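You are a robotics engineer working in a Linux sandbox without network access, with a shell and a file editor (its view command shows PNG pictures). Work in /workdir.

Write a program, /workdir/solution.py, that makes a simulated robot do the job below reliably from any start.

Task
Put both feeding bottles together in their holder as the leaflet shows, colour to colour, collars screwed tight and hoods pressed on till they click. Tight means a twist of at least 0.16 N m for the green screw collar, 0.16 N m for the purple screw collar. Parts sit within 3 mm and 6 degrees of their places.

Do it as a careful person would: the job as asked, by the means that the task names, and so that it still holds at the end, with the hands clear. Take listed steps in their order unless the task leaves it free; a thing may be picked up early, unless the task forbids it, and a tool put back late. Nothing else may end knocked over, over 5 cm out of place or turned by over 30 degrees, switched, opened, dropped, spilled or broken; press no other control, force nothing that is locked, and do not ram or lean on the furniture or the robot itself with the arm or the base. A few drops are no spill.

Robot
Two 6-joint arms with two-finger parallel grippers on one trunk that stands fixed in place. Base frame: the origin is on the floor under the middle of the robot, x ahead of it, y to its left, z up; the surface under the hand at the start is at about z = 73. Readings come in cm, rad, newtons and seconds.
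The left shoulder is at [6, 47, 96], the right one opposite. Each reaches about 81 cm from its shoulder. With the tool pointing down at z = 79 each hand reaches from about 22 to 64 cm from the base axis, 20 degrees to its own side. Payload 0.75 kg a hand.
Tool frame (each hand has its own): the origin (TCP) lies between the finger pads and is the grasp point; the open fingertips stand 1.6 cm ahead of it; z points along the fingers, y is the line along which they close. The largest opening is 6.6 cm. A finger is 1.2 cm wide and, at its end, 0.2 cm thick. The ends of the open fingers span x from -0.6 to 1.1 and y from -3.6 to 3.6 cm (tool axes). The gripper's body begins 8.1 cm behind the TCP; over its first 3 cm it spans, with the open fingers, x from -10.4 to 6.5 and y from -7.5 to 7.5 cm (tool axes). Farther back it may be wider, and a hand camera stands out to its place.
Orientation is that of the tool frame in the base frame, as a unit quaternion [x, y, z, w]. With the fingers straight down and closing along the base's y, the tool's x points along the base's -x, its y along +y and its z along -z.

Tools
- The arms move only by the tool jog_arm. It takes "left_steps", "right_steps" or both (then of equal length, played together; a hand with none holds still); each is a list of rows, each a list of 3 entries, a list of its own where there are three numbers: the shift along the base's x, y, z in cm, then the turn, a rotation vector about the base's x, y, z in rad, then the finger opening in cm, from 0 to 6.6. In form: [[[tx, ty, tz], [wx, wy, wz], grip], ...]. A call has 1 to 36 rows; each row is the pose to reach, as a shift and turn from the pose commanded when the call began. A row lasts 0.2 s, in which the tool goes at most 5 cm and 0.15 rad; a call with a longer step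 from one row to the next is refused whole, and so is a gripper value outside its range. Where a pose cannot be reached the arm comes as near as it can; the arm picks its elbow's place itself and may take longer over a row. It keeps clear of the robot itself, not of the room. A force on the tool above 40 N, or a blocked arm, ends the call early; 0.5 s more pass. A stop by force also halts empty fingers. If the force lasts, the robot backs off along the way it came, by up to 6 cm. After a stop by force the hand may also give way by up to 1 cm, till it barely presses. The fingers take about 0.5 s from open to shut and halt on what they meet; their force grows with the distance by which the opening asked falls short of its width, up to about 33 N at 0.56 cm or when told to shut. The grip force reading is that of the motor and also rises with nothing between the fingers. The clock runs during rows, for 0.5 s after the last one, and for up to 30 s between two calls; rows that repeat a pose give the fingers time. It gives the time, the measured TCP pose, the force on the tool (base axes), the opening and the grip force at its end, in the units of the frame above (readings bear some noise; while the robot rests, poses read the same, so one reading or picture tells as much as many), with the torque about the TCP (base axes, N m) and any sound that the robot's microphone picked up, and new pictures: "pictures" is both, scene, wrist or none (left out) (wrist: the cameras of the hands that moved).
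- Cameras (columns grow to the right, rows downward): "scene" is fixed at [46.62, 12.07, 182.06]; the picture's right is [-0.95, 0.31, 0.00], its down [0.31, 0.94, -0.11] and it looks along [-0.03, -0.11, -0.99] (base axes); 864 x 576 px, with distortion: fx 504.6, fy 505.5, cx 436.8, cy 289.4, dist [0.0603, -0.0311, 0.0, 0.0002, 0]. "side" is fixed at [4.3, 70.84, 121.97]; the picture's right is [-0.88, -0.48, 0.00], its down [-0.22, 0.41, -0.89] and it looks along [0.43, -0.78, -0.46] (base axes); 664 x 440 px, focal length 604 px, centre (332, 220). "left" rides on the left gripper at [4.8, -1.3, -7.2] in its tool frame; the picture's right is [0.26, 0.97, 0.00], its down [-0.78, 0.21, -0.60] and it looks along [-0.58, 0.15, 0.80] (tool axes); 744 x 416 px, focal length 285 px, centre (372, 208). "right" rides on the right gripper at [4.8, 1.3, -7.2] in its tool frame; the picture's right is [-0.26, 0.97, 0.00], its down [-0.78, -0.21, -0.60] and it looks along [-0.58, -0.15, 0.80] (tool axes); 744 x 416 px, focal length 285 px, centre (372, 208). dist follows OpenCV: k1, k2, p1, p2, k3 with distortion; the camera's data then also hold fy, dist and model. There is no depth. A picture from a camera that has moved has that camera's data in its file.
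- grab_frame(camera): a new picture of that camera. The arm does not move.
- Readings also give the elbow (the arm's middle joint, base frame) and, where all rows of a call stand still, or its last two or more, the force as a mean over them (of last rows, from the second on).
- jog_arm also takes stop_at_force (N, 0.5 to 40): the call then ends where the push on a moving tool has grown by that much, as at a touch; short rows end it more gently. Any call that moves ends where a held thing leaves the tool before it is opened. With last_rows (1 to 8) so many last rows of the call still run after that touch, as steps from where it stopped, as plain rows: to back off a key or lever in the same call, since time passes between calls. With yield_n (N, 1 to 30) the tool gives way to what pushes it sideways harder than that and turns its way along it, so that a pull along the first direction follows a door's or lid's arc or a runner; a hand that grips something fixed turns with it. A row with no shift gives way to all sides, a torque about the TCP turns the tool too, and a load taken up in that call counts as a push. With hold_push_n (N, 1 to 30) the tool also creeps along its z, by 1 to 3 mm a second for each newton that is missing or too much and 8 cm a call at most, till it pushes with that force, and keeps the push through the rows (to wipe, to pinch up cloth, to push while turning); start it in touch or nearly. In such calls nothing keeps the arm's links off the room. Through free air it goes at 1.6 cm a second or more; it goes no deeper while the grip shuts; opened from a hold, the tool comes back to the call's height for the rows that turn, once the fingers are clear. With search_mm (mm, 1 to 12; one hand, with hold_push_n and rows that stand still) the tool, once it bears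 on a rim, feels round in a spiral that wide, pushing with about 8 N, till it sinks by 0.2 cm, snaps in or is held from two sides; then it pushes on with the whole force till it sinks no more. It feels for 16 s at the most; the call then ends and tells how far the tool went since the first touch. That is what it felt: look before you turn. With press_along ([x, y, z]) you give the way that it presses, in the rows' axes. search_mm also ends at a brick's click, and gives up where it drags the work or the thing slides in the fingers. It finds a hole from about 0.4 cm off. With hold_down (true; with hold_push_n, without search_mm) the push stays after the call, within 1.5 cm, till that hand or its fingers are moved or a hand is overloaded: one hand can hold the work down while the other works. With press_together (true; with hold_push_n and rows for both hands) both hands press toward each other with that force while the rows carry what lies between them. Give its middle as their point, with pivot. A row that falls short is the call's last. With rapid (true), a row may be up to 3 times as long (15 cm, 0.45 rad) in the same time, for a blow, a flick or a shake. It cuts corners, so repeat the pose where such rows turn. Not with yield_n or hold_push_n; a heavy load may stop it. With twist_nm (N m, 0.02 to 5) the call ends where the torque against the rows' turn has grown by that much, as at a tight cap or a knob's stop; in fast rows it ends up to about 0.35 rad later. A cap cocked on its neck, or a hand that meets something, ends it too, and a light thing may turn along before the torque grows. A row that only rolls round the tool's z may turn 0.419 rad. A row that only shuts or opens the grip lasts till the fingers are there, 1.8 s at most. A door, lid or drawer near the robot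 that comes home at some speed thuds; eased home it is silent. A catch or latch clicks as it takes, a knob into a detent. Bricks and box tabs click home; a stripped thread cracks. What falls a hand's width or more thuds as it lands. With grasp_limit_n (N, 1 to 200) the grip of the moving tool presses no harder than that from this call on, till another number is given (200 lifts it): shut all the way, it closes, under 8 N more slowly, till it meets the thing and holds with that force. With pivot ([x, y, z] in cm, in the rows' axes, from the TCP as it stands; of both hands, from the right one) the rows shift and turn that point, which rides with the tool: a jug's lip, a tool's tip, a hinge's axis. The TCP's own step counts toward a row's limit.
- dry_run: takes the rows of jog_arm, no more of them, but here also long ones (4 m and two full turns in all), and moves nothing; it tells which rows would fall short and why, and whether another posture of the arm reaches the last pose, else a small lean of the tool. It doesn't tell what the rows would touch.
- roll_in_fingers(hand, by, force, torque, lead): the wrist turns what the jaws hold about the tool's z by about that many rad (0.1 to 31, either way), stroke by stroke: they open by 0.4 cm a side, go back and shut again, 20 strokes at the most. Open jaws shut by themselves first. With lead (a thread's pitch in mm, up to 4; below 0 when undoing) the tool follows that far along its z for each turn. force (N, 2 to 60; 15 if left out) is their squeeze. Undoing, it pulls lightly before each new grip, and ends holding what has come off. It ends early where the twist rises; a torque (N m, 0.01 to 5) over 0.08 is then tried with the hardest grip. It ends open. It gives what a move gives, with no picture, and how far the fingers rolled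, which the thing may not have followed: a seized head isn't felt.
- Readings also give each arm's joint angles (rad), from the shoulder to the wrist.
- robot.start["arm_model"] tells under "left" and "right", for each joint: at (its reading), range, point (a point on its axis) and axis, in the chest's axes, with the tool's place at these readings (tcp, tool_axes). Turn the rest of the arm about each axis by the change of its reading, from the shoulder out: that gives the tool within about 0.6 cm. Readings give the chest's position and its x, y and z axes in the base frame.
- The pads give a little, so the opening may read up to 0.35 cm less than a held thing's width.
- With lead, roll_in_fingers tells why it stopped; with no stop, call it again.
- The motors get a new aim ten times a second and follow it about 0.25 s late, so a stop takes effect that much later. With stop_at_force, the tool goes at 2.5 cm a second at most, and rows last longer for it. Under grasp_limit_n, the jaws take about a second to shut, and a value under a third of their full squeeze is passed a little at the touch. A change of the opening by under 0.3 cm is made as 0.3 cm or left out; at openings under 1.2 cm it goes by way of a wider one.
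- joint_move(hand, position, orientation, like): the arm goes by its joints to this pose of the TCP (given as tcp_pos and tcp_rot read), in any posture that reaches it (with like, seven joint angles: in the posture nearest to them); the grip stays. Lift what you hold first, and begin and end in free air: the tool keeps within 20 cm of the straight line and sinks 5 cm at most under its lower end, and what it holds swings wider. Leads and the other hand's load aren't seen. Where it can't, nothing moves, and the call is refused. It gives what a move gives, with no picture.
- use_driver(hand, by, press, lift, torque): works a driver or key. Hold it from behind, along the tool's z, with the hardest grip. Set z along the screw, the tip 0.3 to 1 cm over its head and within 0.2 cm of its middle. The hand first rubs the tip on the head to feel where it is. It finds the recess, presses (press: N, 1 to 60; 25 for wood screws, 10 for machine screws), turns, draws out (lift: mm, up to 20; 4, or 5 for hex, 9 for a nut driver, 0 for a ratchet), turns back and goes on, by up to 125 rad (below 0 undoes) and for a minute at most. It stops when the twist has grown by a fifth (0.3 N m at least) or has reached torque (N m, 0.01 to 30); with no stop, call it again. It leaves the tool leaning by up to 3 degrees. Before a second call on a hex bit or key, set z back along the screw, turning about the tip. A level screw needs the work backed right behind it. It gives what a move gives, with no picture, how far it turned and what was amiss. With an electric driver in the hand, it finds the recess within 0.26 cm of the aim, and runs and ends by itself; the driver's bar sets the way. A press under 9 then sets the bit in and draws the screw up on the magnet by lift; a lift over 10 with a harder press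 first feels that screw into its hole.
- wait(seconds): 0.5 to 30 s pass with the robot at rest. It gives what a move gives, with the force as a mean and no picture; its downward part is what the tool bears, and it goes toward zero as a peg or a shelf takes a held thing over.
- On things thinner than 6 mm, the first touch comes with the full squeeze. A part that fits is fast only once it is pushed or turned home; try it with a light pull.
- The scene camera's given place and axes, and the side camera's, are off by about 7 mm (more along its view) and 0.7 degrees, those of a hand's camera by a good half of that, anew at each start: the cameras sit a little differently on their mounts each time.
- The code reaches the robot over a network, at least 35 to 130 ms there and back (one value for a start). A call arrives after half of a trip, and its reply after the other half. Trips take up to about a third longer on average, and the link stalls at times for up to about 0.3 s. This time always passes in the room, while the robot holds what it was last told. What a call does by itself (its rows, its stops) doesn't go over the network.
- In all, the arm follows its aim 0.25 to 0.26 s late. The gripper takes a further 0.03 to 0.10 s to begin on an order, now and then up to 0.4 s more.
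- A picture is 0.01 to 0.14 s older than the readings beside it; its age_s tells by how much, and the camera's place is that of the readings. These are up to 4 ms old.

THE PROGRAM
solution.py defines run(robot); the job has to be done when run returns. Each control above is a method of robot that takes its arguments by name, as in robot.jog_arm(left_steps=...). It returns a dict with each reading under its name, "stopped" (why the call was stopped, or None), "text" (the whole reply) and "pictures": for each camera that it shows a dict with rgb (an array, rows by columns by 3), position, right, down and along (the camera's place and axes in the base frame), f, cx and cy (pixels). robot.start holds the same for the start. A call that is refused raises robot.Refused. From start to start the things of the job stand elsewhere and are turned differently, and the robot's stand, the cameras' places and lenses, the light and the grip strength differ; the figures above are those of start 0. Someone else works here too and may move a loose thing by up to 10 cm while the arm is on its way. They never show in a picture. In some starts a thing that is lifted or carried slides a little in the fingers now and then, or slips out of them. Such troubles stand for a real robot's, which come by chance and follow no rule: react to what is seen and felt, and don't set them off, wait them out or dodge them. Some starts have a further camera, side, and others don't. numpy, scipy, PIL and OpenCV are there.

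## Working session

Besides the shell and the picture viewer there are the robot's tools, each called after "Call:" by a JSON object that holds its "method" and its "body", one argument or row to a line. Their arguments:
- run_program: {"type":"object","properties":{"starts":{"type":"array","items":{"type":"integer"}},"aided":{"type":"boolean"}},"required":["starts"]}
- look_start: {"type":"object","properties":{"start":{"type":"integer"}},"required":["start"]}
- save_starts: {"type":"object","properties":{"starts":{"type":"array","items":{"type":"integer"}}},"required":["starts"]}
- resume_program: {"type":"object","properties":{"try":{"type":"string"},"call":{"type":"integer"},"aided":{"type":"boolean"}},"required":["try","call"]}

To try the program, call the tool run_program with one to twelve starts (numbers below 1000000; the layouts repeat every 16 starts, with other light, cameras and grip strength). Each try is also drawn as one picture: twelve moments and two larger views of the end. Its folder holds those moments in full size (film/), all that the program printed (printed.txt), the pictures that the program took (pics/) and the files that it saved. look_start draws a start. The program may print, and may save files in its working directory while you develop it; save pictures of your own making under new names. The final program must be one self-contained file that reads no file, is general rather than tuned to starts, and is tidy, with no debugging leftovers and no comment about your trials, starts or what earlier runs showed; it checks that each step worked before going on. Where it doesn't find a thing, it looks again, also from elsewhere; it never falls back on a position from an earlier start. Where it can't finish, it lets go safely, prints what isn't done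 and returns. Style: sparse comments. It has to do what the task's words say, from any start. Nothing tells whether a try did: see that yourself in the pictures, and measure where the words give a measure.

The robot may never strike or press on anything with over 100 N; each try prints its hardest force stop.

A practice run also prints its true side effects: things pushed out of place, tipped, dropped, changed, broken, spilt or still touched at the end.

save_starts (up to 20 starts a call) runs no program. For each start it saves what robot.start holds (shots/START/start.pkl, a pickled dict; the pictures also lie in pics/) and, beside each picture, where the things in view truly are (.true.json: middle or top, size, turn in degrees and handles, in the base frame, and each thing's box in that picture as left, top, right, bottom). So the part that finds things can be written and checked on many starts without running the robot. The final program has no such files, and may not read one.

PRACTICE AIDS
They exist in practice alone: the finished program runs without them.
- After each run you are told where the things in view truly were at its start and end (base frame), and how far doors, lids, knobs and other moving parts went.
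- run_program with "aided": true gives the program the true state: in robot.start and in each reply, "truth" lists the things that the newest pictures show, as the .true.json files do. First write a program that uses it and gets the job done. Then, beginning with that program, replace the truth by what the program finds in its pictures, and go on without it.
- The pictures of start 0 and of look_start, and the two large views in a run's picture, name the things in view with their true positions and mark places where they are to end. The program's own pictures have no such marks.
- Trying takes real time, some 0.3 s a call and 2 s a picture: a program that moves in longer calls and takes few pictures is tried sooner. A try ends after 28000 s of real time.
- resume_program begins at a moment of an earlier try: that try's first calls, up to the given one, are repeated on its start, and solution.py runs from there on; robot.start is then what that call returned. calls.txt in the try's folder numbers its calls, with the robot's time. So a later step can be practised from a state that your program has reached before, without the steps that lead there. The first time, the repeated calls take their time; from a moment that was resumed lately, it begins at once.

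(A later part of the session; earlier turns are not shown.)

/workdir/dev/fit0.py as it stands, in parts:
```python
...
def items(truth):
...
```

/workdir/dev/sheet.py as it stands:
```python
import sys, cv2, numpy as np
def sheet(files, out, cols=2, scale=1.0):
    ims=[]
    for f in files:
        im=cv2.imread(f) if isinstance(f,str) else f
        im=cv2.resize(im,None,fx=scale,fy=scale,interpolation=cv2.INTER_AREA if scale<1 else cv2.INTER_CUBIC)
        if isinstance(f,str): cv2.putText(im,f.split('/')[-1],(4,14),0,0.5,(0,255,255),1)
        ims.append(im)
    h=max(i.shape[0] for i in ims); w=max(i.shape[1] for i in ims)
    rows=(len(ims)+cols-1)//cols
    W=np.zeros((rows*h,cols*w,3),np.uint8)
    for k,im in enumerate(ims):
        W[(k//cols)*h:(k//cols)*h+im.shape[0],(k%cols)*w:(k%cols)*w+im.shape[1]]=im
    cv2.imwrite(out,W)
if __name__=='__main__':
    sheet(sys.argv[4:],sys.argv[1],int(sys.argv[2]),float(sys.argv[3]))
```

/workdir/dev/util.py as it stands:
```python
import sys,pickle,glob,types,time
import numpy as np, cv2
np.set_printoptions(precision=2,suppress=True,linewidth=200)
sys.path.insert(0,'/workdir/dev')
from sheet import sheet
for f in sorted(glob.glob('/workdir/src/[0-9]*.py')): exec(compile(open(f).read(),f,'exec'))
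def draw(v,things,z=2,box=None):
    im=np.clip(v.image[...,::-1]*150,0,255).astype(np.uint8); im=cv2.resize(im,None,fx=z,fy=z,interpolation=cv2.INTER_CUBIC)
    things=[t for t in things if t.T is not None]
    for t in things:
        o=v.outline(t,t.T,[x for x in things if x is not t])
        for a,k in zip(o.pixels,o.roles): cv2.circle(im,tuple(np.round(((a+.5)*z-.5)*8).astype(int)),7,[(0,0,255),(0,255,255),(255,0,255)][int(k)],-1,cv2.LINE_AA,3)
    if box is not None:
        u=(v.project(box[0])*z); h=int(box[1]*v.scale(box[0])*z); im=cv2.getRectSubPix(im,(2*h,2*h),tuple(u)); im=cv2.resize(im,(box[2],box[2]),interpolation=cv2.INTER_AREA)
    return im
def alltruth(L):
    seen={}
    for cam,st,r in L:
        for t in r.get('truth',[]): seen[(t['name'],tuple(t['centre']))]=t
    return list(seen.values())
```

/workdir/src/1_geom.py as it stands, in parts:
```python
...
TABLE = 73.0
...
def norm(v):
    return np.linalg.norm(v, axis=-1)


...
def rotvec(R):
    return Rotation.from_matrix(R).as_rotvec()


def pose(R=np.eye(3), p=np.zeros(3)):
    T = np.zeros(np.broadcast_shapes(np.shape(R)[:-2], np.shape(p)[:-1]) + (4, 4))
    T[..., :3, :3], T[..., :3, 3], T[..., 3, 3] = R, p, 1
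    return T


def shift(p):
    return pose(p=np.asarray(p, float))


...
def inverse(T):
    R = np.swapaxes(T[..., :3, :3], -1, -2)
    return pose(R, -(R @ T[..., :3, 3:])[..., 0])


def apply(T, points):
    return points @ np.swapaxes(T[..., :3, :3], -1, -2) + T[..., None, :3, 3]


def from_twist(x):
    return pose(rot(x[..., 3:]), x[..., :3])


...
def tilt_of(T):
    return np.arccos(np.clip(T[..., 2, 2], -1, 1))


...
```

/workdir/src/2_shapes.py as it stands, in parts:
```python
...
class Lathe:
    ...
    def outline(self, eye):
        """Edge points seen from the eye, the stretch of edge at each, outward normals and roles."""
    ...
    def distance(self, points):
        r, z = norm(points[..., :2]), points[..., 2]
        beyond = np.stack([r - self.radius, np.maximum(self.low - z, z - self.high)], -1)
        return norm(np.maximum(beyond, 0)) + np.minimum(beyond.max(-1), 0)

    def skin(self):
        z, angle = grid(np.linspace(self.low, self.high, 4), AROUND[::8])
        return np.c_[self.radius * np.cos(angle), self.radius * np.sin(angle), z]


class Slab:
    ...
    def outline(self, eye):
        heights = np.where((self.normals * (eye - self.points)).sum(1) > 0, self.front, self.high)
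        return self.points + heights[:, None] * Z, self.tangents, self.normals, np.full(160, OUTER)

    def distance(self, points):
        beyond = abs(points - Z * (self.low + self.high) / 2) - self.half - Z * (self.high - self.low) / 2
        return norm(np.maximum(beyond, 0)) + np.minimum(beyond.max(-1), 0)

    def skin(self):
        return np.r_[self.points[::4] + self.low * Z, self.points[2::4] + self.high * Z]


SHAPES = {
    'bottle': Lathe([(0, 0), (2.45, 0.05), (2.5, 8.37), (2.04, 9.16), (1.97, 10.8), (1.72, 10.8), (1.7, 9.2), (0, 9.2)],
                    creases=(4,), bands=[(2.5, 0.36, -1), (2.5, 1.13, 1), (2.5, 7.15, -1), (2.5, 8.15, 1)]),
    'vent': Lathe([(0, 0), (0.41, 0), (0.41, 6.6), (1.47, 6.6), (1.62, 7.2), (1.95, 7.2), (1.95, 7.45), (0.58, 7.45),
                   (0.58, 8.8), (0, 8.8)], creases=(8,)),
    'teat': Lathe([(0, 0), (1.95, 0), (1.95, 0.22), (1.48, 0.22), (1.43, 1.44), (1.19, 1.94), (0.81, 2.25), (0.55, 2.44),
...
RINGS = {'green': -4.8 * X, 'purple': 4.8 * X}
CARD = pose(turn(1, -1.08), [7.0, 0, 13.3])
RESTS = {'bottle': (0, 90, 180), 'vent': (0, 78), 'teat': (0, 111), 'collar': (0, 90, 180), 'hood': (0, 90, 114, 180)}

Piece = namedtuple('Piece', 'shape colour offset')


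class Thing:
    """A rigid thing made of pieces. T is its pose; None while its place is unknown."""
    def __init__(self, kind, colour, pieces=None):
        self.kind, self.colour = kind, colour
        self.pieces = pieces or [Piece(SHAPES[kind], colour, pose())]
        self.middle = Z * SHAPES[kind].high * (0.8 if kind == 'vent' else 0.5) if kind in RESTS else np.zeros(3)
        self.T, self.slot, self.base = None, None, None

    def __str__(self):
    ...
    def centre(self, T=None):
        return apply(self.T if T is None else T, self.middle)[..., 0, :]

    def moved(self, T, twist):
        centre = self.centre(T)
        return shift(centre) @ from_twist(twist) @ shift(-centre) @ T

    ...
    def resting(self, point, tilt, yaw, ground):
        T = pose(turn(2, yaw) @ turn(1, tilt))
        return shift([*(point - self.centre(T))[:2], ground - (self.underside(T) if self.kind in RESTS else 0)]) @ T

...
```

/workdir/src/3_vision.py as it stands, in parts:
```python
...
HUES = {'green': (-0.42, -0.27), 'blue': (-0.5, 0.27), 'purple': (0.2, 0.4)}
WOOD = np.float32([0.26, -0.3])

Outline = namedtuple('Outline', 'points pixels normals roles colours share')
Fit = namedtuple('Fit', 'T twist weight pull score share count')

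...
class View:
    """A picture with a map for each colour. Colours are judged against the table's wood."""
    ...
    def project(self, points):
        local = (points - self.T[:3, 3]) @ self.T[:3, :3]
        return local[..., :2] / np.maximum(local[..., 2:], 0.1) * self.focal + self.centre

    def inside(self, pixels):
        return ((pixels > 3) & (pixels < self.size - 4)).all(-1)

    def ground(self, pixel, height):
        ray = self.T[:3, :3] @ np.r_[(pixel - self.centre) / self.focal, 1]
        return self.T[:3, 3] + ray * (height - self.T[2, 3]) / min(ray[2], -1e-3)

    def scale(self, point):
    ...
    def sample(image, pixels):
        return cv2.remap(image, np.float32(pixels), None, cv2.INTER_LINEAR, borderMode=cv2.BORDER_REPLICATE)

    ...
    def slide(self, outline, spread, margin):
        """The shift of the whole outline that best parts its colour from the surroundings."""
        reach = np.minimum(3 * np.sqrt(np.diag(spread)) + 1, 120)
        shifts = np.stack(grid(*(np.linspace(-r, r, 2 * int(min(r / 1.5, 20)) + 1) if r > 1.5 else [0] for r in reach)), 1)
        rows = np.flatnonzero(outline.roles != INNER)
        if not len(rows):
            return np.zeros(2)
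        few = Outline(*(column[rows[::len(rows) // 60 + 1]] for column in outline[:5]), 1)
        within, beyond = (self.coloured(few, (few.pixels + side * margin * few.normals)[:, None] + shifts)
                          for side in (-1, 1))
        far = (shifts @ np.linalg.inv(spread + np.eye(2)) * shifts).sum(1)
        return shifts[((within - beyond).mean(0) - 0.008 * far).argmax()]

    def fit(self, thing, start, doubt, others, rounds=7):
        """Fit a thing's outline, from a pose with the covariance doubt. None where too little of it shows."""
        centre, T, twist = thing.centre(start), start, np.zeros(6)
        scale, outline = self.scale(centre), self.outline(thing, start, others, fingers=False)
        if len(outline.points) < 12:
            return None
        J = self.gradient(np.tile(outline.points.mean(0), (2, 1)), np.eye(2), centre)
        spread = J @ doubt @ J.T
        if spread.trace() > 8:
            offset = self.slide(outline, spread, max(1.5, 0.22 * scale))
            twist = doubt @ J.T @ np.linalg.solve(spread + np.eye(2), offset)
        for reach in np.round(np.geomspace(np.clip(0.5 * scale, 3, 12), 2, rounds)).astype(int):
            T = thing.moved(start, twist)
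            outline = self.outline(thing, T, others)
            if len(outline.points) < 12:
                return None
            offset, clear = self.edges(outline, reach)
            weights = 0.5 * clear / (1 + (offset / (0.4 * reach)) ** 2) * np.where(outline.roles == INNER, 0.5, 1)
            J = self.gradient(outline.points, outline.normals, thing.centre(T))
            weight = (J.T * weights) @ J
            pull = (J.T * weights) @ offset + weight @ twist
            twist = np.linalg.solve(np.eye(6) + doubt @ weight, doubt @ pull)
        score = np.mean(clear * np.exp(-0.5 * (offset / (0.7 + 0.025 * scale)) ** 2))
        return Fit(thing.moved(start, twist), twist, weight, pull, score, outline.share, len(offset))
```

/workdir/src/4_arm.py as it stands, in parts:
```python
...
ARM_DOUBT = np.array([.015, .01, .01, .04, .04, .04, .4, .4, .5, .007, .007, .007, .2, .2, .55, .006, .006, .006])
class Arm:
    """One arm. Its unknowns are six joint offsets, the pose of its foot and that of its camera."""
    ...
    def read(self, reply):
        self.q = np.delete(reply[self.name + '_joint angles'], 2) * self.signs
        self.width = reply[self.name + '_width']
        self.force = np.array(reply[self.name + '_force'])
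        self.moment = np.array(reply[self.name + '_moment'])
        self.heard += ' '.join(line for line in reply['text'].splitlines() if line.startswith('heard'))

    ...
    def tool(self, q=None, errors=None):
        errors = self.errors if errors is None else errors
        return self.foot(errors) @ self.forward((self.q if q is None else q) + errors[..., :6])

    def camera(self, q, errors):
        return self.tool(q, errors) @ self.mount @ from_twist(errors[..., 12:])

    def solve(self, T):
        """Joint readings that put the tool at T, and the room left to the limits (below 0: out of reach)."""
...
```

View /tmp/a.png

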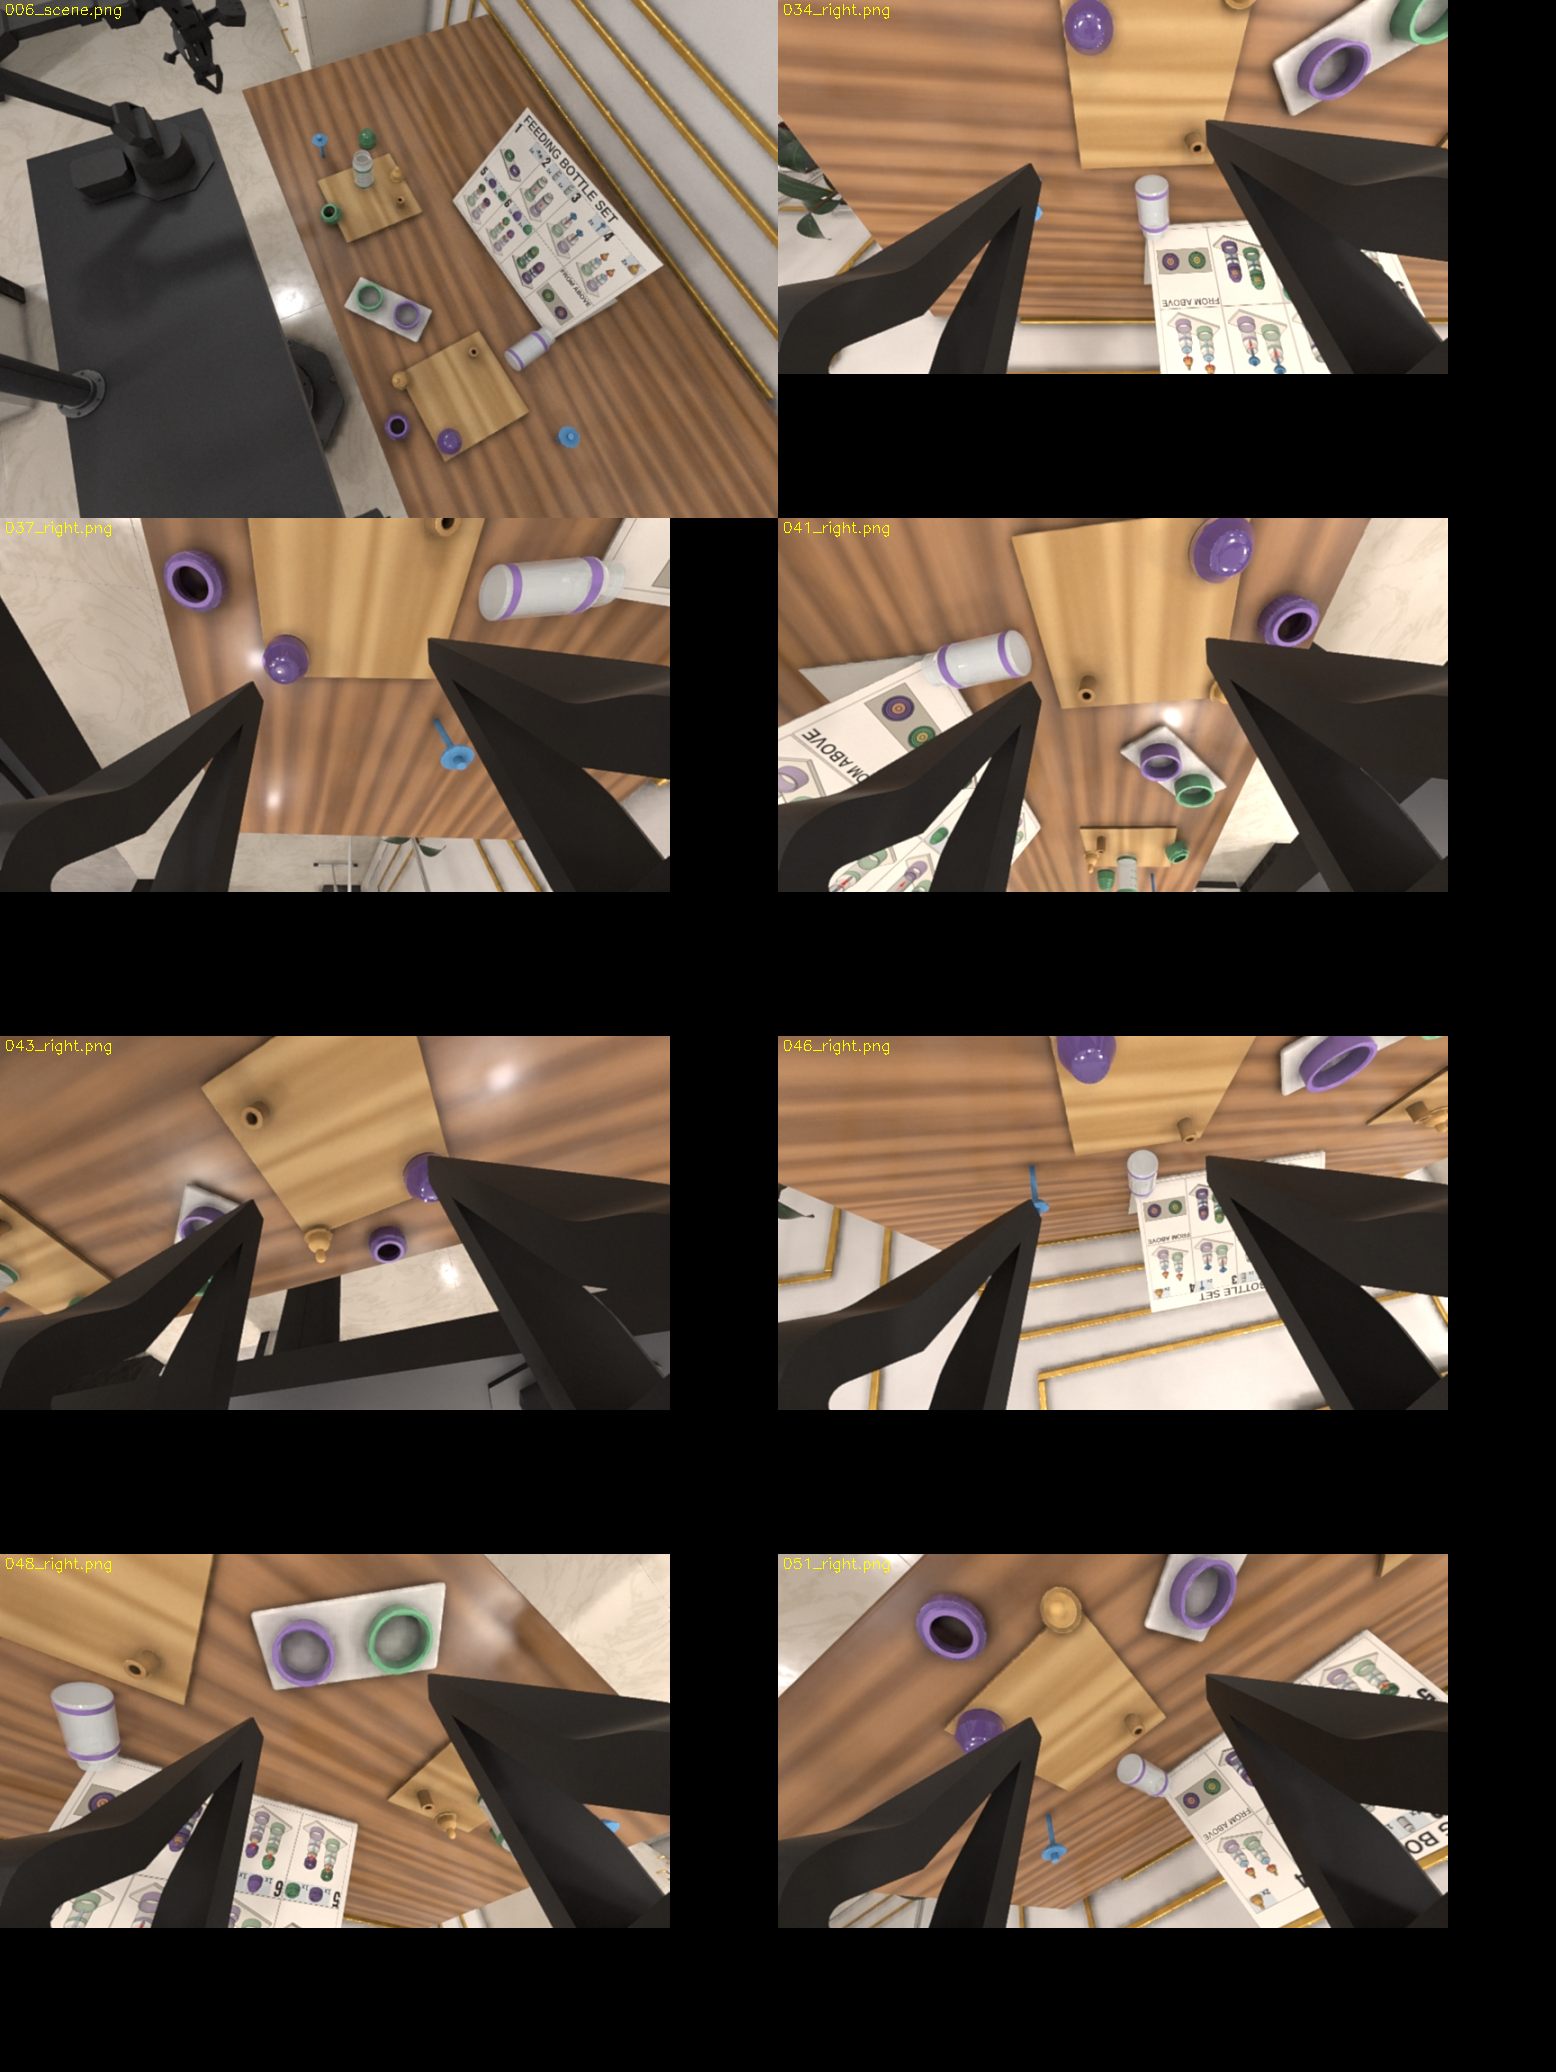

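```bash
cd /workdir && ls shots shots/0 shots/0/pics && python3 -c "
import json,glob,numpy as np
S={'L':np.array([6,47]),'R':np.array([6,-47])}
for s in range(16):
    T={}
    for f in glob.glob(f'shots/{s}/pics/*.true.json'):
        d=json.load(open(f)); d=d if isinstance(d,list) else d.get('things',d)
        for t in d: T[(t['name'],tuple(t['centre']))]=t
    h=[t for t in T.values() if 'holder' in t['name']][0]
    c=np.array(h['centre'][:2]); a=np.radians(h['yaw']); u=np.array([np.cos(a),np.sin(a)])
    g,p=c-4.8*u,c+4.8*u
    b=c-S['R']; rel=np.degrees(np.arccos(abs(b@u)/np.linalg.norm(b)))
    far=sorted([(round(float(min(np.linalg.norm(np.array(t['centre'][:2])-S[k]) for k in S))),t['name'].split()[-1][:4]) for t in T.values() if not any(w in t['name'] for w in('holder','board','leaf'))])[-3:]
    print(s,c,h['yaw'],'g L/R %.0f %.0f  p L/R %.0f %.0f  c R %.0f rel %.0f'%(*[np.linalg.norm(r-S[k]) for r in(g,p) for k in 'LR'],np.linalg.norm(b),rel),far)
"
```

```text
shots:
0
1
10
11
12
13
14
15
2
3
4
5
6
7
8
9

shots/0:
pics
start.pkl

shots/0/pics:
000_left.json
000_left.png
000_left.true.json
000_right.json
000_right.png
000_right.true.json
000_scene.json
000_scene.png
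000_scene.true.json
000_side.json
000_side.png
000_side.true.json
0 [ 41.1 -13.9] -23.0 g L/R 67 47  p L/R 74 50  c R 48 rel 66 [(49, 'teat'), (53, 'bott'), (57, 'teat')]
1 [41.4 -4.6] -50.0 g L/R 58 56  p L/R 67 55  c R 55 rel 80 [(55, 'teat'), (57, 'tube'), (64, 'bott')]
2 [52.7 -7.1] 158.0 g L/R 76 64  p L/R 67 59  c R 61 rel 63 [(52, 'bott'), (55, 'tube'), (59, 'bott')]
3 [ 45.3 -13.5] 148.0 g L/R 77 53  p L/R 68 50  c R 52 rel 72 [(51, 'tube'), (58, 'bott'), (60, 'bott')]
4 [45.3 -6. ] -120.0 g L/R 64 61  p L/R 68 52  c R 57 rel 14 [(58, 'bott'), (62, 'bott'), (63, 'tube')]
5 [ 53.1 -10.4] 118.0 g L/R 79 59  p L/R 70 61  c R 60 rel 80 [(59, 'bott'), (59, 'hood'), (65, 'hood')]
6 [ 41.2 -19.8] -18.0 g L/R 72 42  p L/R 79 47  c R 44 rel 56 [(53, 'bott'), (54, 'tube'), (55, 'bott')]
7 [ 50.6 -10.2] -92.0 g L/R 69 61  p L/R 76 55  c R 58 rel 48 [(55, 'teat'), (60, 'coll'), (62, 'bott')]
8 [ 56.3 -10.1] -148.0 g L/R 77 67  p L/R 75 58  c R 62 rel 4 [(55, 'tube'), (60, 'tube'), (67, 'bott')]
9 [36.2 -1.9] 17.0 g L/R 56 51  p L/R 59 58  c R 54 rel 39 [(41, 'tube'), (56, 'coll'), (63, 'bott')]
10 [44.6 -8.6] 80.0 g L/R 71 51  p L/R 64 58  c R 54 rel 35 [(46, 'tube'), (48, 'tube'), (57, 'bott')]
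11 [40.8 -0.6] 15.0 g L/R 57 54  p L/R 61 62  c R 58 rel 38 [(49, 'hood'), (57, 'bott'), (63, 'coll')]
12 [41.8 -1.7] 9.0 g L/R 58 54  p L/R 63 61  c R 58 rel 43 [(48, 'tube'), (55, 'bott'), (56, 'teat')]
13 [49.5 -4.4] -114.0 g L/R 65 65  p L/R 70 56  c R 61 rel 22 [(56, 'bott'), (56, 'teat'), (56, 'tube')]
14 [44.6 -9.7] -169.0 g L/R 71 58  p L/R 67 50  c R 54 rel 33 [(57, 'bott'), (57, 'bott'), (62, 'coll')]
15 [40.2 -1.8] -76.0 g L/R 55 60  p L/R 64 54  c R 57 rel 51 [(53, 'tube'), (55, 'tube'), (61, 'hood')]
```

```bash
cd /workdir && python3 - <<'EOF'
import re
p='src/3_vision.py'; s=open(p).read()
s=s.replace('''WOOD = np.float32([0.26, -0.3])
''','''WOOD = np.float32([0.26, -0.3])
CELL = 0.5
PLAN = np.stack(np.meshgrid(np.arange(15, 110, CELL), np.arange(-85, 85, CELL), [0], indexing='ij'), -1)[:, :, 0]
''')
s=s.replace('''    def ground(self, pixel, height):
        ray = self.T[:3, :3] @ np.r_[(pixel - self.centre) / self.focal, 1]
        return self.T[:3, 3] + ray * (height - self.T[2, 3]) / min(ray[2], -1e-3)
''','''    def from_above(self, image, height):
        pixels = self.project(PLAN + height * Z)
        return self.sample(image, pixels) * self.inside(pixels)

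    def covered(self, things):
        mask = np.zeros_like(self.light)
        for thing in things:
            for piece in thing.pieces:
                points = apply(thing.T @ piece.offset, piece.shape.skin())
                points = points[(points - self.T[:3, 3]) @ self.T[:3, 2] > 2]
                if len(points) > 2:
                    cv2.fillConvexPoly(mask, cv2.convexHull(np.int32(self.project(points).round())), 1)
        return cv2.dilate(mask, np.ones((3, 3)))
''')
s=s.replace('''        """The shift of the whole outline that best parts its colour from the surroundings."""''','''        """The shift of the whole outline that best parts its colour from the surroundings, and how well."""''')
s=s.replace('''            return np.zeros(2)
        few''','''            return np.zeros(2), 0
        few''')
s=s.replace('''        return shifts[((within - beyond).mean(0) - 0.008 * far).argmax()]
''','''        contrast = (within - beyond).mean(0) - 0.008 * far
        return shifts[contrast.argmax()], contrast.max()
''')
s=s.replace("offset = self.slide(outline, spread, max(1.5, 0.22 * scale))","offset = self.slide(outline, spread, max(1.5, 0.22 * scale))[0]")
s=s.replace('''        score = np.mean(clear * np.exp(-0.5 * (offset / (0.7 + 0.025 * scale)) ** 2))
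''','''        match = clear * np.exp(-0.5 * (offset / (0.7 + 0.025 * scale)) ** 2)
        groups = [match[outline.colours == colour] for colour in set(outline.colours)]
        score = min([match.mean()] + [2.5 * group.mean() for group in groups if len(group) > 0.2 * len(match)])
''')
open(p,'w').write(s)
EOF
cat > src/5_world.py <<'EOF'


# ---------------------------------------------------------------- the world

SETS = ('green', 'purple')
ORDER = ('bottle', 'vent', 'teat', 'collar', 'hood')
SCENE_DOUBT = [0.6, 0.6, 1.2, 0.012, 0.012, 0.012]
SHAKE = [0.025, 0.025, 0.025, 0.001, 0.001, 0.001]
EPS = 1e-5


def motion(poses, point):
    """The twists about a point that lead from the first pose to each of the slightly changed others."""
    D = poses[1:] @ inverse(poses[0])
    return np.c_[apply(D, point)[:, 0] - point, rotvec(D[:, :3, :3])].T / EPS


def nudged(x):
    return x + EPS * np.eye(len(x) + 1, len(x), -1)


class World:
    """What is known of arms, cameras and things, with one covariance over all their errors."""

    def __init__(self, robot):
        self.robot, self.balances = robot, {}
        self.arms = [Arm(robot, 'left'), Arm(robot, 'right')]
        self.leaflet = Thing('leaflet', 'white', [Piece(SHAPES['card'], 'white', CARD),
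                                                  Piece(SHAPES['prop'], None, shift(9.65 * X))])
        self.holder = Thing('holder', 'white', [Piece(SHAPES['plate'], 'white', pose())] +
                            [Piece(SHAPES['ring'], colour, shift(place)) for colour, place in RINGS.items()])
        self.boards = [Thing('board', 'bamboo') for _ in SETS]
        self.parts = {(kind, colour): Thing(kind, {'vent': 'blue', 'teat': 'amber'}.get(kind, colour))
                      for kind in ORDER for colour in SETS}
        self.things = [self.leaflet, self.holder, *self.boards, *self.parts.values()]
        self.arms[0].slot, self.arms[1].slot, self.scene_slot, self.shake_slot = (
            slice(0, 18), slice(18, 36), slice(36, 42), slice(42, 48))
        for i, thing in enumerate(self.things):
            thing.slot = slice(48 + 6 * i, 54 + 6 * i)
        self.P = np.diag(np.r_[ARM_DOUBT, ARM_DOUBT, SCENE_DOUBT, np.zeros(6 + 6 * len(self.things))] ** 2)
        self.scene_errors, self.shake, self.table = np.zeros(6), np.zeros(6), None

    def known(self, *but):
        return [thing for thing in self.things if thing.T is not None and thing not in but]

    def forget(self, slot, doubt):
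        self.P[slot], self.P[:, slot] = 0, 0
        self.P[slot, slot] = np.diag(np.square(doubt))

    def loosen(self, thing, doubt):
        self.P[thing.slot, thing.slot] += np.diag(np.square(doubt))

    def update(self, G, weight, pull):
        PG = self.P @ G.T
        K = PG @ np.linalg.inv(np.eye(len(G)) + weight @ G @ PG)
        self.P -= K @ weight @ PG.T
        self.P = (self.P + self.P.T) / 2
        x = K @ pull
        for arm in self.arms:
            arm.errors = arm.errors + x[arm.slot]
        self.scene_errors, self.shake = self.scene_errors + x[self.scene_slot], self.shake + x[self.shake_slot]
        for thing in self.known():
            thing.T = thing.moved(thing.T, x[thing.slot])

    def carry(self, arm):
        """Move the held thing along with the tool."""
        if arm.held:
            errors, thing = nudged(arm.errors), arm.held
            D = arm.tool(arm.q, errors) @ inverse(arm.tool(arm.anchor, errors))
            thing.T, F = D[0] @ thing.T, np.eye(len(self.P))
            F[thing.slot, thing.slot] = np.kron(np.eye(2), D[0, :3, :3])
            F[thing.slot, arm.slot] = motion(D, thing.centre())
            self.P = F @ self.P @ F.T
        arm.anchor = arm.q

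    def picture(self, arm=None):
        name = arm.name if arm else 'scene'
        return self.open(self.robot.grab_frame(camera=name)['pictures'][name], arm)

    def open(self, picture, arm):
        view = View(picture, self.balances.setdefault(arm, []), not (arm and arm.held))
        view.arm, view.given, self.shake = arm, view.T, np.zeros(6)
        self.forget(self.shake_slot, SHAKE)
        if arm:
            self.carry(arm)
        self.aim(view)
        return view

    def aim(self, view):
        shake = from_twist(nudged(self.shake))
        if view.arm:
            view.slot, poses = view.arm.slot, view.arm.camera(view.arm.q, nudged(view.arm.errors))
        else:
            view.slot, poses = self.scene_slot, view.given @ from_twist(nudged(self.scene_errors))
        view.T, view.changes = poses[0] @ shake[0], ((view.slot, poses), (self.shake_slot, poses[0] @ shake))

    def link(self, view, thing):
        """How the errors move a thing against the camera, and the noise of a fit that no picture averages out."""
        G, ray = np.zeros((6, len(self.P))), thing.centre() - view.T[:3, 3]
        G[:, thing.slot] = np.eye(6)
        for slot, poses in view.changes:
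            G[:, slot] = -motion(poses, thing.centre())
        pixel, size = 1 / view.scale(thing.centre()), thing.size
        noise = np.zeros((6, 6))
        noise[:3, :3] = (0.01 + 0.25 * pixel) ** 2 * np.eye(3) + np.outer(ray, ray) * ((0.012 + 0.25 * pixel) / size) ** 2
        noise[3:, 3:] = ((0.025 + 0.5 * pixel) / size) ** 2 * np.eye(3)
        return G, noise

    def measure(self, view, thing, slack=np.zeros(6)):
        """Fit a thing where it is expected and learn from it; slack allows for its having moved."""
        G, noise = self.link(view, thing)
        doubt = G @ self.P @ G.T + noise + np.diag(np.square(slack))
        fit = view.fit(thing, thing.T, doubt, self.known(thing))
        if fit is None or fit.share < 0.25:
            return None
        fit = fit._replace(surprise=fit.twist @ np.linalg.solve(doubt, fit.twist))
        if fit.score < thing.pass_mark or fit.surprise > 22:
            return False
        self.loosen(thing, slack)
        damp = np.linalg.inv(np.eye(6) + fit.weight @ noise)
        self.update(G, damp @ fit.weight, damp @ fit.pull)
        self.aim(view)
        return True

    def map_table(self, view):
        wood = np.uint8(view.from_above(view.maps['wood'], TABLE) > 0.5)
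        wood = cv2.morphologyEx(wood, cv2.MORPH_OPEN, np.ones((13, 13)))
        contour = max(cv2.findContours(wood, cv2.RETR_EXTERNAL, cv2.CHAIN_APPROX_SIMPLE)[0], key=cv2.contourArea)
        top = cv2.fillConvexPoly(np.zeros_like(wood), cv2.convexHull(contour), 1)
        self.table = cv2.distanceTransform(top, cv2.DIST_L2, 5) * CELL

    def ground(self, point):
        on_board = [board.distance(np.r_[point[:2], TABLE + 0.3][None]) < 0 for board in self.boards if board.T is not None]
        return TABLE + 0.8 * np.any(on_board)

    def seeds(self, view, thing):
        free = 1 - view.covered([other for other in self.known(thing) if other.kind != 'board' or thing.kind == 'board'])
        colours, height, radius = SEEDS[thing.kind]
        plans = [view.from_above(view.maps[colour or thing.colour] * free, TABLE + height) for colour in colours]
        density = np.min([cv2.GaussianBlur(plan * (self.table > 0), (0, 0), radius / CELL) for plan in plans], 0)
        peaks = np.argwhere((density == cv2.dilate(density, np.ones((9, 9)))) & (density > max(0.3 * density.max(), 0.04)))
        return [PLAN[i, j] for i, j in sorted(peaks, key=lambda peak: -density[tuple(peak)])[:5]]

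    def search(self, view, thing):
        """Look all over a picture for a thing whose place is unknown."""
        thing.T, others, found = None, self.known(thing), []
        doubt = np.array(LOOSE if thing.kind in RESTS else [2.5, 2.5, 0.02, 0.002, 0.002, 0.2])
        for seed in self.seeds(view, thing):
            ground = self.ground(seed) if thing.kind in RESTS else TABLE
            poses = [thing.resting(seed, np.radians(tilt), yaw, ground) for tilt in RESTS.get(thing.kind, [0])
                     for yaw in (np.arange(12) * np.pi / 6 if tilt % 180 or thing.kind not in RESTS else [0])]
            scale = view.scale(thing.centre(poses[0]))
            contrast = [view.slide(view.outline(thing, T, []), np.eye(2) * (0.8 * doubt[0] * scale) ** 2,
                                   max(1.5, 0.22 * scale))[1] for T in poses]
            for k in {0, *np.argsort(contrast)[-3:]}:
                fit = view.fit(thing, poses[k], np.diag(doubt ** 2), others)
                if fit:
                    fit = view.fit(thing, fit.T, np.diag((doubt / 3) ** 2), others)
                if fit and fit.share > 0.4 and fit.score > thing.pass_mark:
                    found.append((fit.score * fit.share ** 0.3 - 0.1 * (tilt_of(fit.T) > 0.6), fit.T, seed))
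        thing.found = found
        if not found:
            return False
        thing.T = max(found, key=lambda entry: entry[0])[1]
        self.forget(thing.slot, doubt * [2, 2, 1, 1, 1, 1])
        self.measure(view, thing)
        return True
EOF
python3 - <<'EOF'
p='/workdir/src/2_shapes.py'; s=open(p).read()
s=s.replace('''
Piece = namedtuple''','''SEEDS = {'leaflet': (['white'], 13, 9), 'holder': (['green', 'purple', 'white'], 2, 4), 'board': (['bamboo'], 0.8, 6),
         'bottle': (['white'], 5, 2), 'vent': ([None], 6, 1.5), 'teat': ([None], 2, 1.2), 'collar': ([None], 2, 1.8),
         'hood': ([None], 2, 1.8)}
LOOSE = np.array([1, 1, 0.5, 0.15, 0.15, 0.15])

Piece = namedtuple''')
s=s.replace('''        self.T, self.slot, self.base = None, None, None
''','''        self.size = min(self.pieces[0].shape.radius, 8)
        self.pass_mark = 0.3
        self.T, self.slot = None, None
''')
open(p,'w').write(s)
p='/workdir/src/3_vision.py'; s=open(p).read()
s=s.replace("'T twist weight pull score share count'","'T twist weight pull score share surprise'").replace("outline.share, len(offset))","outline.share, 0)")
open(p,'w').write(s)
EOF
cat > dev/t_scene.py <<'EOF'
exec(open('/workdir/dev/util.py').read())
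import json
class R: pass
def fake():
    r=R(); r.start=pickle.load(open('/workdir/shots/0/start.pkl','rb')); return r
NAMES={'holder':'holder','bottle':'banded','vent':'vent','teat':'amber','collar':'collar','hood':'hood','board':'board','leaflet':'leaflet'}
def match(t,truth):
    c=[x for x in truth if NAMES[t.kind] in x['name'] and (t.colour not in SETS or t.colour in x['name'])]
    if not c: return None,None
    m=apply(t.T,Z*(t.pieces[0].shape.high/2 if t.kind in RESTS else {'holder':1.75,'board':1.9}.get(t.kind,0)))[0]
    if t.kind=='leaflet': m=apply(t.T,np.array([9.65,0,13.25]))[0]
    x=min(c,key=lambda x:norm(np.array(x['centre'])-m)); return x,m-np.array(x['centre'])
def scene(pic,truth,name):
    w=World(fake()); v=w.open(pic,None); w.map_table(v); out=[]
    t0=time.time()
    for t in w.things:
        w.search(v,t)
    for t in w.things:
        if t.T is None: out.append(f'{t.kind}:LOST'); continue
        x,e=match(t,truth); f=sorted(t.found,key=lambda e:-e[0]); rival=[g[0] for g in f if norm(t.centre(g[1])-t.centre(f[0][1]))>2.5]
        bad='' if x is None or (norm(e)<3.5 and abs(np.degrees(tilt_of(t.T))-x['tilt'])<25) else f'BAD{e.round()}{np.degrees(tilt_of(t.T)):.0f}'
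        out.append(f'{t.kind[:3]} {f[0][0]:.2f}'+(f'/{rival[0]:.2f}' if rival else '')+bad)
    print(name,f'{time.time()-t0:.0f}s',' '.join(out))
    return w,v
if __name__=='__main__':
    for s in map(int,sys.argv[1:]):
        L=pickle.load(open(f'/workdir/runs/017_start{s}/log.pkl','rb'))
        w,v=scene(L[0][2]['pictures']['scene'],alltruth(L),s)
        cv2.imwrite(f'/tmp/s{s}.png',draw(v,w.things))
EOF
python3 dev/t_scene.py 16 17 18 19 20 21 22 23
```

```text
16 5s leaflet:LOST hol 0.47 boa 0.70/0.52 boa 0.51 bottle:LOST bottle:LOST ven 0.79/0.71 ven 0.74 tea 0.65/0.41 tea 0.52 col 0.61/0.32 col 0.64/0.35 hoo 0.55/0.25 hoo 0.87
17 8s lea 0.62/0.45BAD[22. -3. -0.]0 hol 0.70 boa 0.85/0.70 boa 0.73 bottle:LOST bottle:LOST ven 0.86/0.76 ven 0.78/0.30 tea 0.32/0.25BAD[51.  2. -2.]115 tea 0.27/0.26BAD[52. 10. -1.]115 col 0.51/0.39 col 0.52/0.39 hoo 0.91/0.21 hoo 0.98/0.26
18 6s lea 0.31BAD[13.  0. -0.]0 hol 0.74 boa 0.86/0.85 boa 0.84 bottle:LOST bottle:LOST ven 0.91/0.79 ven 0.81 tea 0.69 tea 0.23BAD[ 71. -36.  -1.]113 col 0.64/0.39 col 0.62/0.43BAD[-2. -1.  0.]169 hoo 0.92/0.33 hoo 0.75
19 6s lea 0.65/0.29BAD[22. 13. -0.]0 hol 0.70 boa 0.62/0.54 boa 0.48 bottle:LOST bottle:LOST ven 0.91/0.88 ven 0.88 tea 0.30/0.23BAD[74. 21. -1.]109 tea 0.27/0.23BAD[ 22. -15.   0.]113 col 0.68/0.33 col 0.67/0.37 hoo 0.65 hoo 0.73
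20 6s leaflet:LOST hol 0.71 boa 0.76/0.74 boa 0.74 bottle:LOST bottle:LOST ven 0.79/0.77 ven 0.79 tea 0.60 teat:LOST col 0.82/0.36 col 0.68/0.34 hoo 0.51 hoo 0.72
21 6s leaflet:LOST hol 0.53 boa 0.84/0.82 boa 0.86 bottle:LOST bottle:LOST ven 0.83/0.80 ven 0.88/0.20 tea 0.76/0.63 tea 0.63/0.36 col 0.80/0.23 col 0.84/0.31 hoo 0.50/0.33 hoo 0.81
22 5s lea 0.53/0.49BAD[-11.   1.  -0.]0 hol 0.62 boa 0.83/0.47 boa 0.44/0.35 bottle:LOST bottle:LOST ven 0.85/0.75 ven 0.78 tea 0.50/0.29 tea 0.28/0.22BAD[-9.  7. -1.]113 col 0.43/0.28 col 0.62/0.59 hoo 0.57 hoo 0.97/0.30
23 6s lea 0.68/0.29BAD[21. 35. -0.]0 hol 0.64 boa 0.76/0.58 boa 0.68 bottle:LOST bottle:LOST ven 0.88/0.82 ven 0.82 tea 0.58/0.24 tea 0.21BAD[52. 36. -2.]112 col 0.83/0.28 col 0.66/0.38 hoo 0.74 hoo 0.75
```

```bash
cd /workdir && cat > /tmp/m.py <<'EOF'
exec(open('/workdir/dev/t_scene.py').read().split("if __name__")[0])
ims=[]
for s in map(int,sys.argv[1:]):
    L=pickle.load(open(f'/workdir/runs/017_start{s}/log.pkl','rb'))
    w=World(fake()); v=w.open(L[0][2]['pictures']['scene'],None); w.map_table(v)
    print(w.balances)
    rgb=np.dstack([v.from_above(v.image[...,k],75) for k in (2,1,0)])*150
    a=np.dstack([v.from_above(v.maps[k],75) for k in ('white','bamboo','amber')])*255
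    b=np.dstack([v.from_above(v.maps['wood'],75)*255,(w.table>0)*100,v.from_above(v.robot,75)*255])
    ims+=[np.clip(x,0,255).astype(np.uint8) for x in (rgb,a,b)]
sheet(ims,'/tmp/a.png',3,1.6)
EOF
python3 /tmp/m.py 16 17 19 20
```

```text
{None: [[np.float32(0.20700502), np.float32(-0.23330331), np.float32(116.11621)]]}
{None: [[np.float32(0.29086876), np.float32(-0.30551767), np.float32(126.9062)]]}
{None: [[np.float32(0.30052567), np.float32(-0.31101656), np.float32(142.42062)]]}
{None: [[np.float32(0.30340672), np.float32(-0.31603408), np.float32(143.05902)]]}
```

View /tmp/a.png

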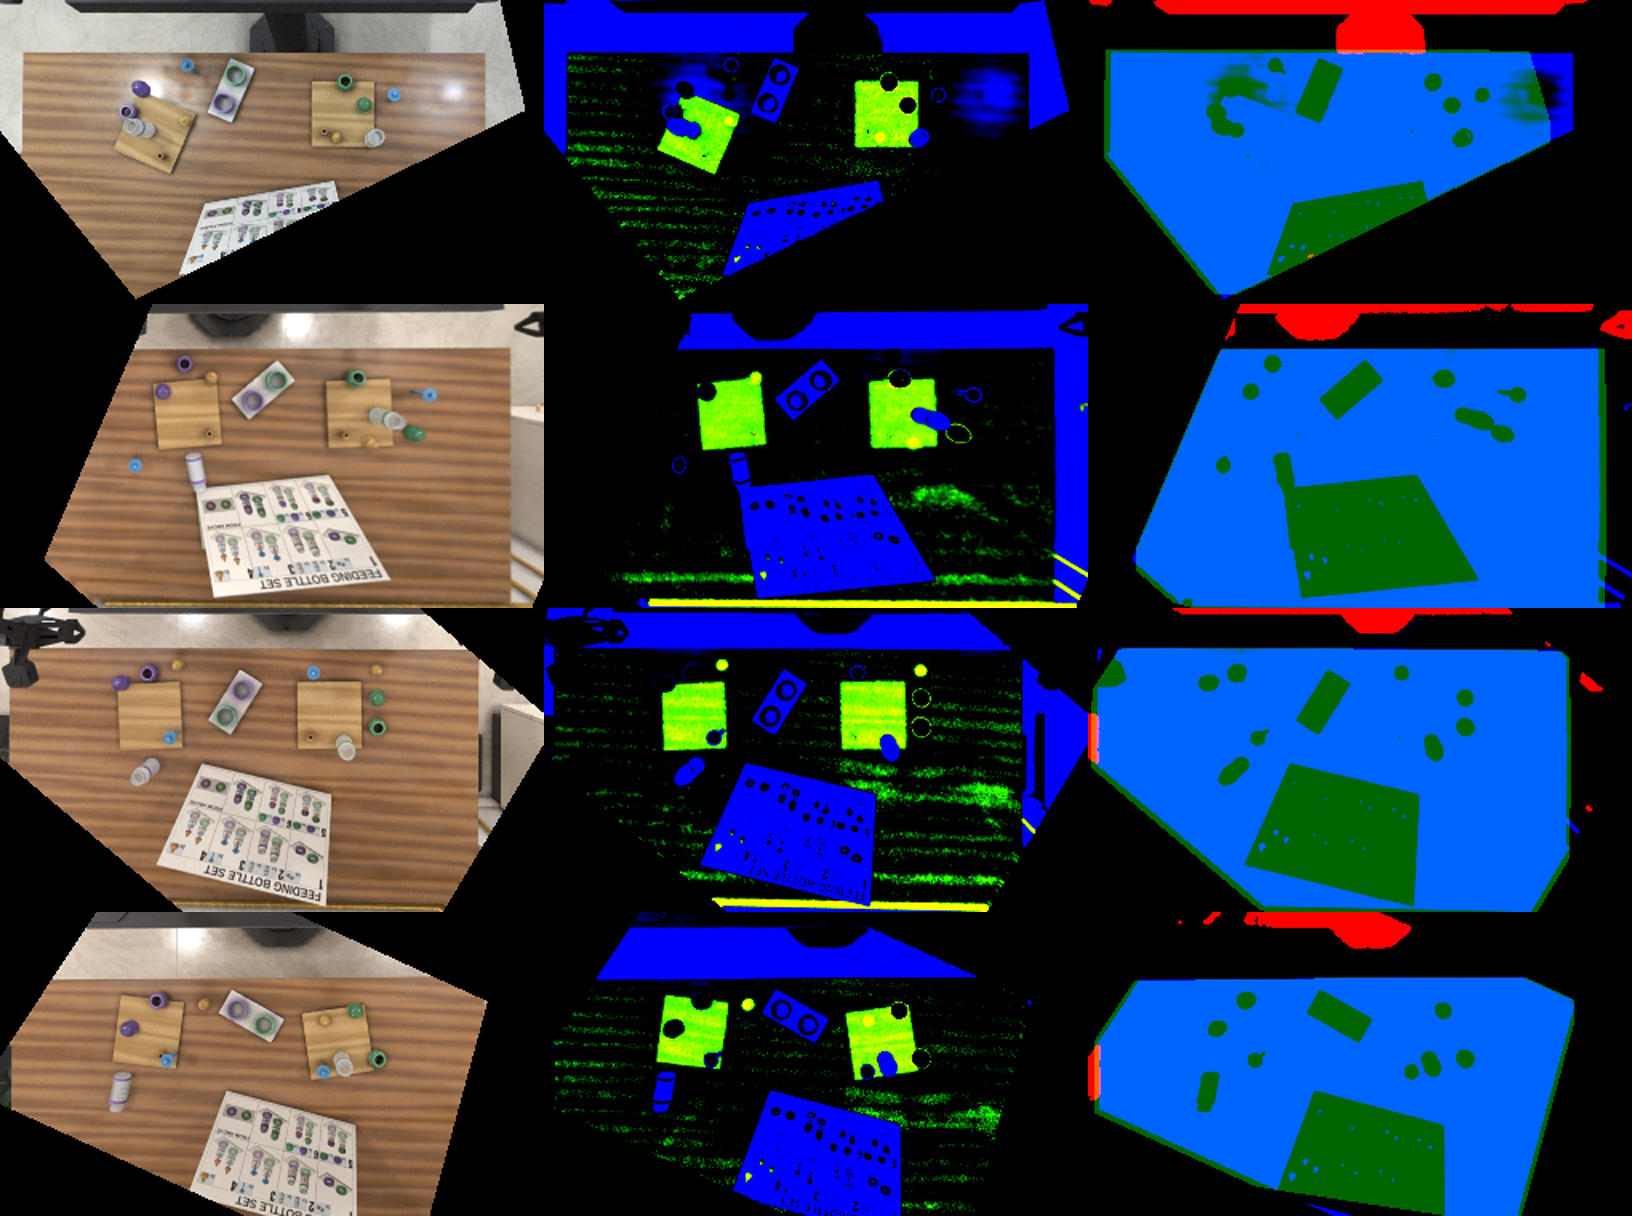

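```bash
cd /workdir && cat > /tmp/m2.py <<'EOF'
exec(open('/workdir/dev/t_scene.py').read().split("if __name__")[0])
ims=[]
for s in range(16,24):
    L=pickle.load(open(f'/workdir/runs/017_start{s}/log.pkl','rb'))
    w=World(fake()); v=w.open(L[0][2]['pictures']['scene'],None); w.map_table(v)
    logs=np.log(cv2.GaussianBlur(v.image*w.balances[None][0][2],(0,0),0.7)+6); ch=logs[...,::2]-logs[...,1:2]+WOOD-np.float32(w.balances[None][0][:2])
    out=[]
    for t in alltruth(L):
        if 'amber' in t['name'] or 'board' in t['name']:
            r=1.2 if 'amber' in t['name'] else 7
            c=np.array(t['centre']); 
            if r<2:
                u=v.project(c); crop=cv2.getRectSubPix(v.image,(40,40),tuple(u)); y=cv2.getRectSubPix(-ch.sum(2),(40,40),tuple(u)); b=cv2.getRectSubPix(-ch[...,1].copy(),(40,40),tuple(u))
                ims+=[np.clip(crop[...,::-1]*130,0,255).astype(np.uint8),cv2.applyColorMap(np.clip(y/0.35*255,0,255).astype(np.uint8),cv2.COLORMAP_TURBO),cv2.applyColorMap(np.clip((b-.2)/0.4*255,0,255).astype(np.uint8),cv2.COLORMAP_TURBO)]
sheet(ims,'/tmp/a.png',12,3)
EOF
python3 /tmp/m2.py
```

```text
(no output)
```

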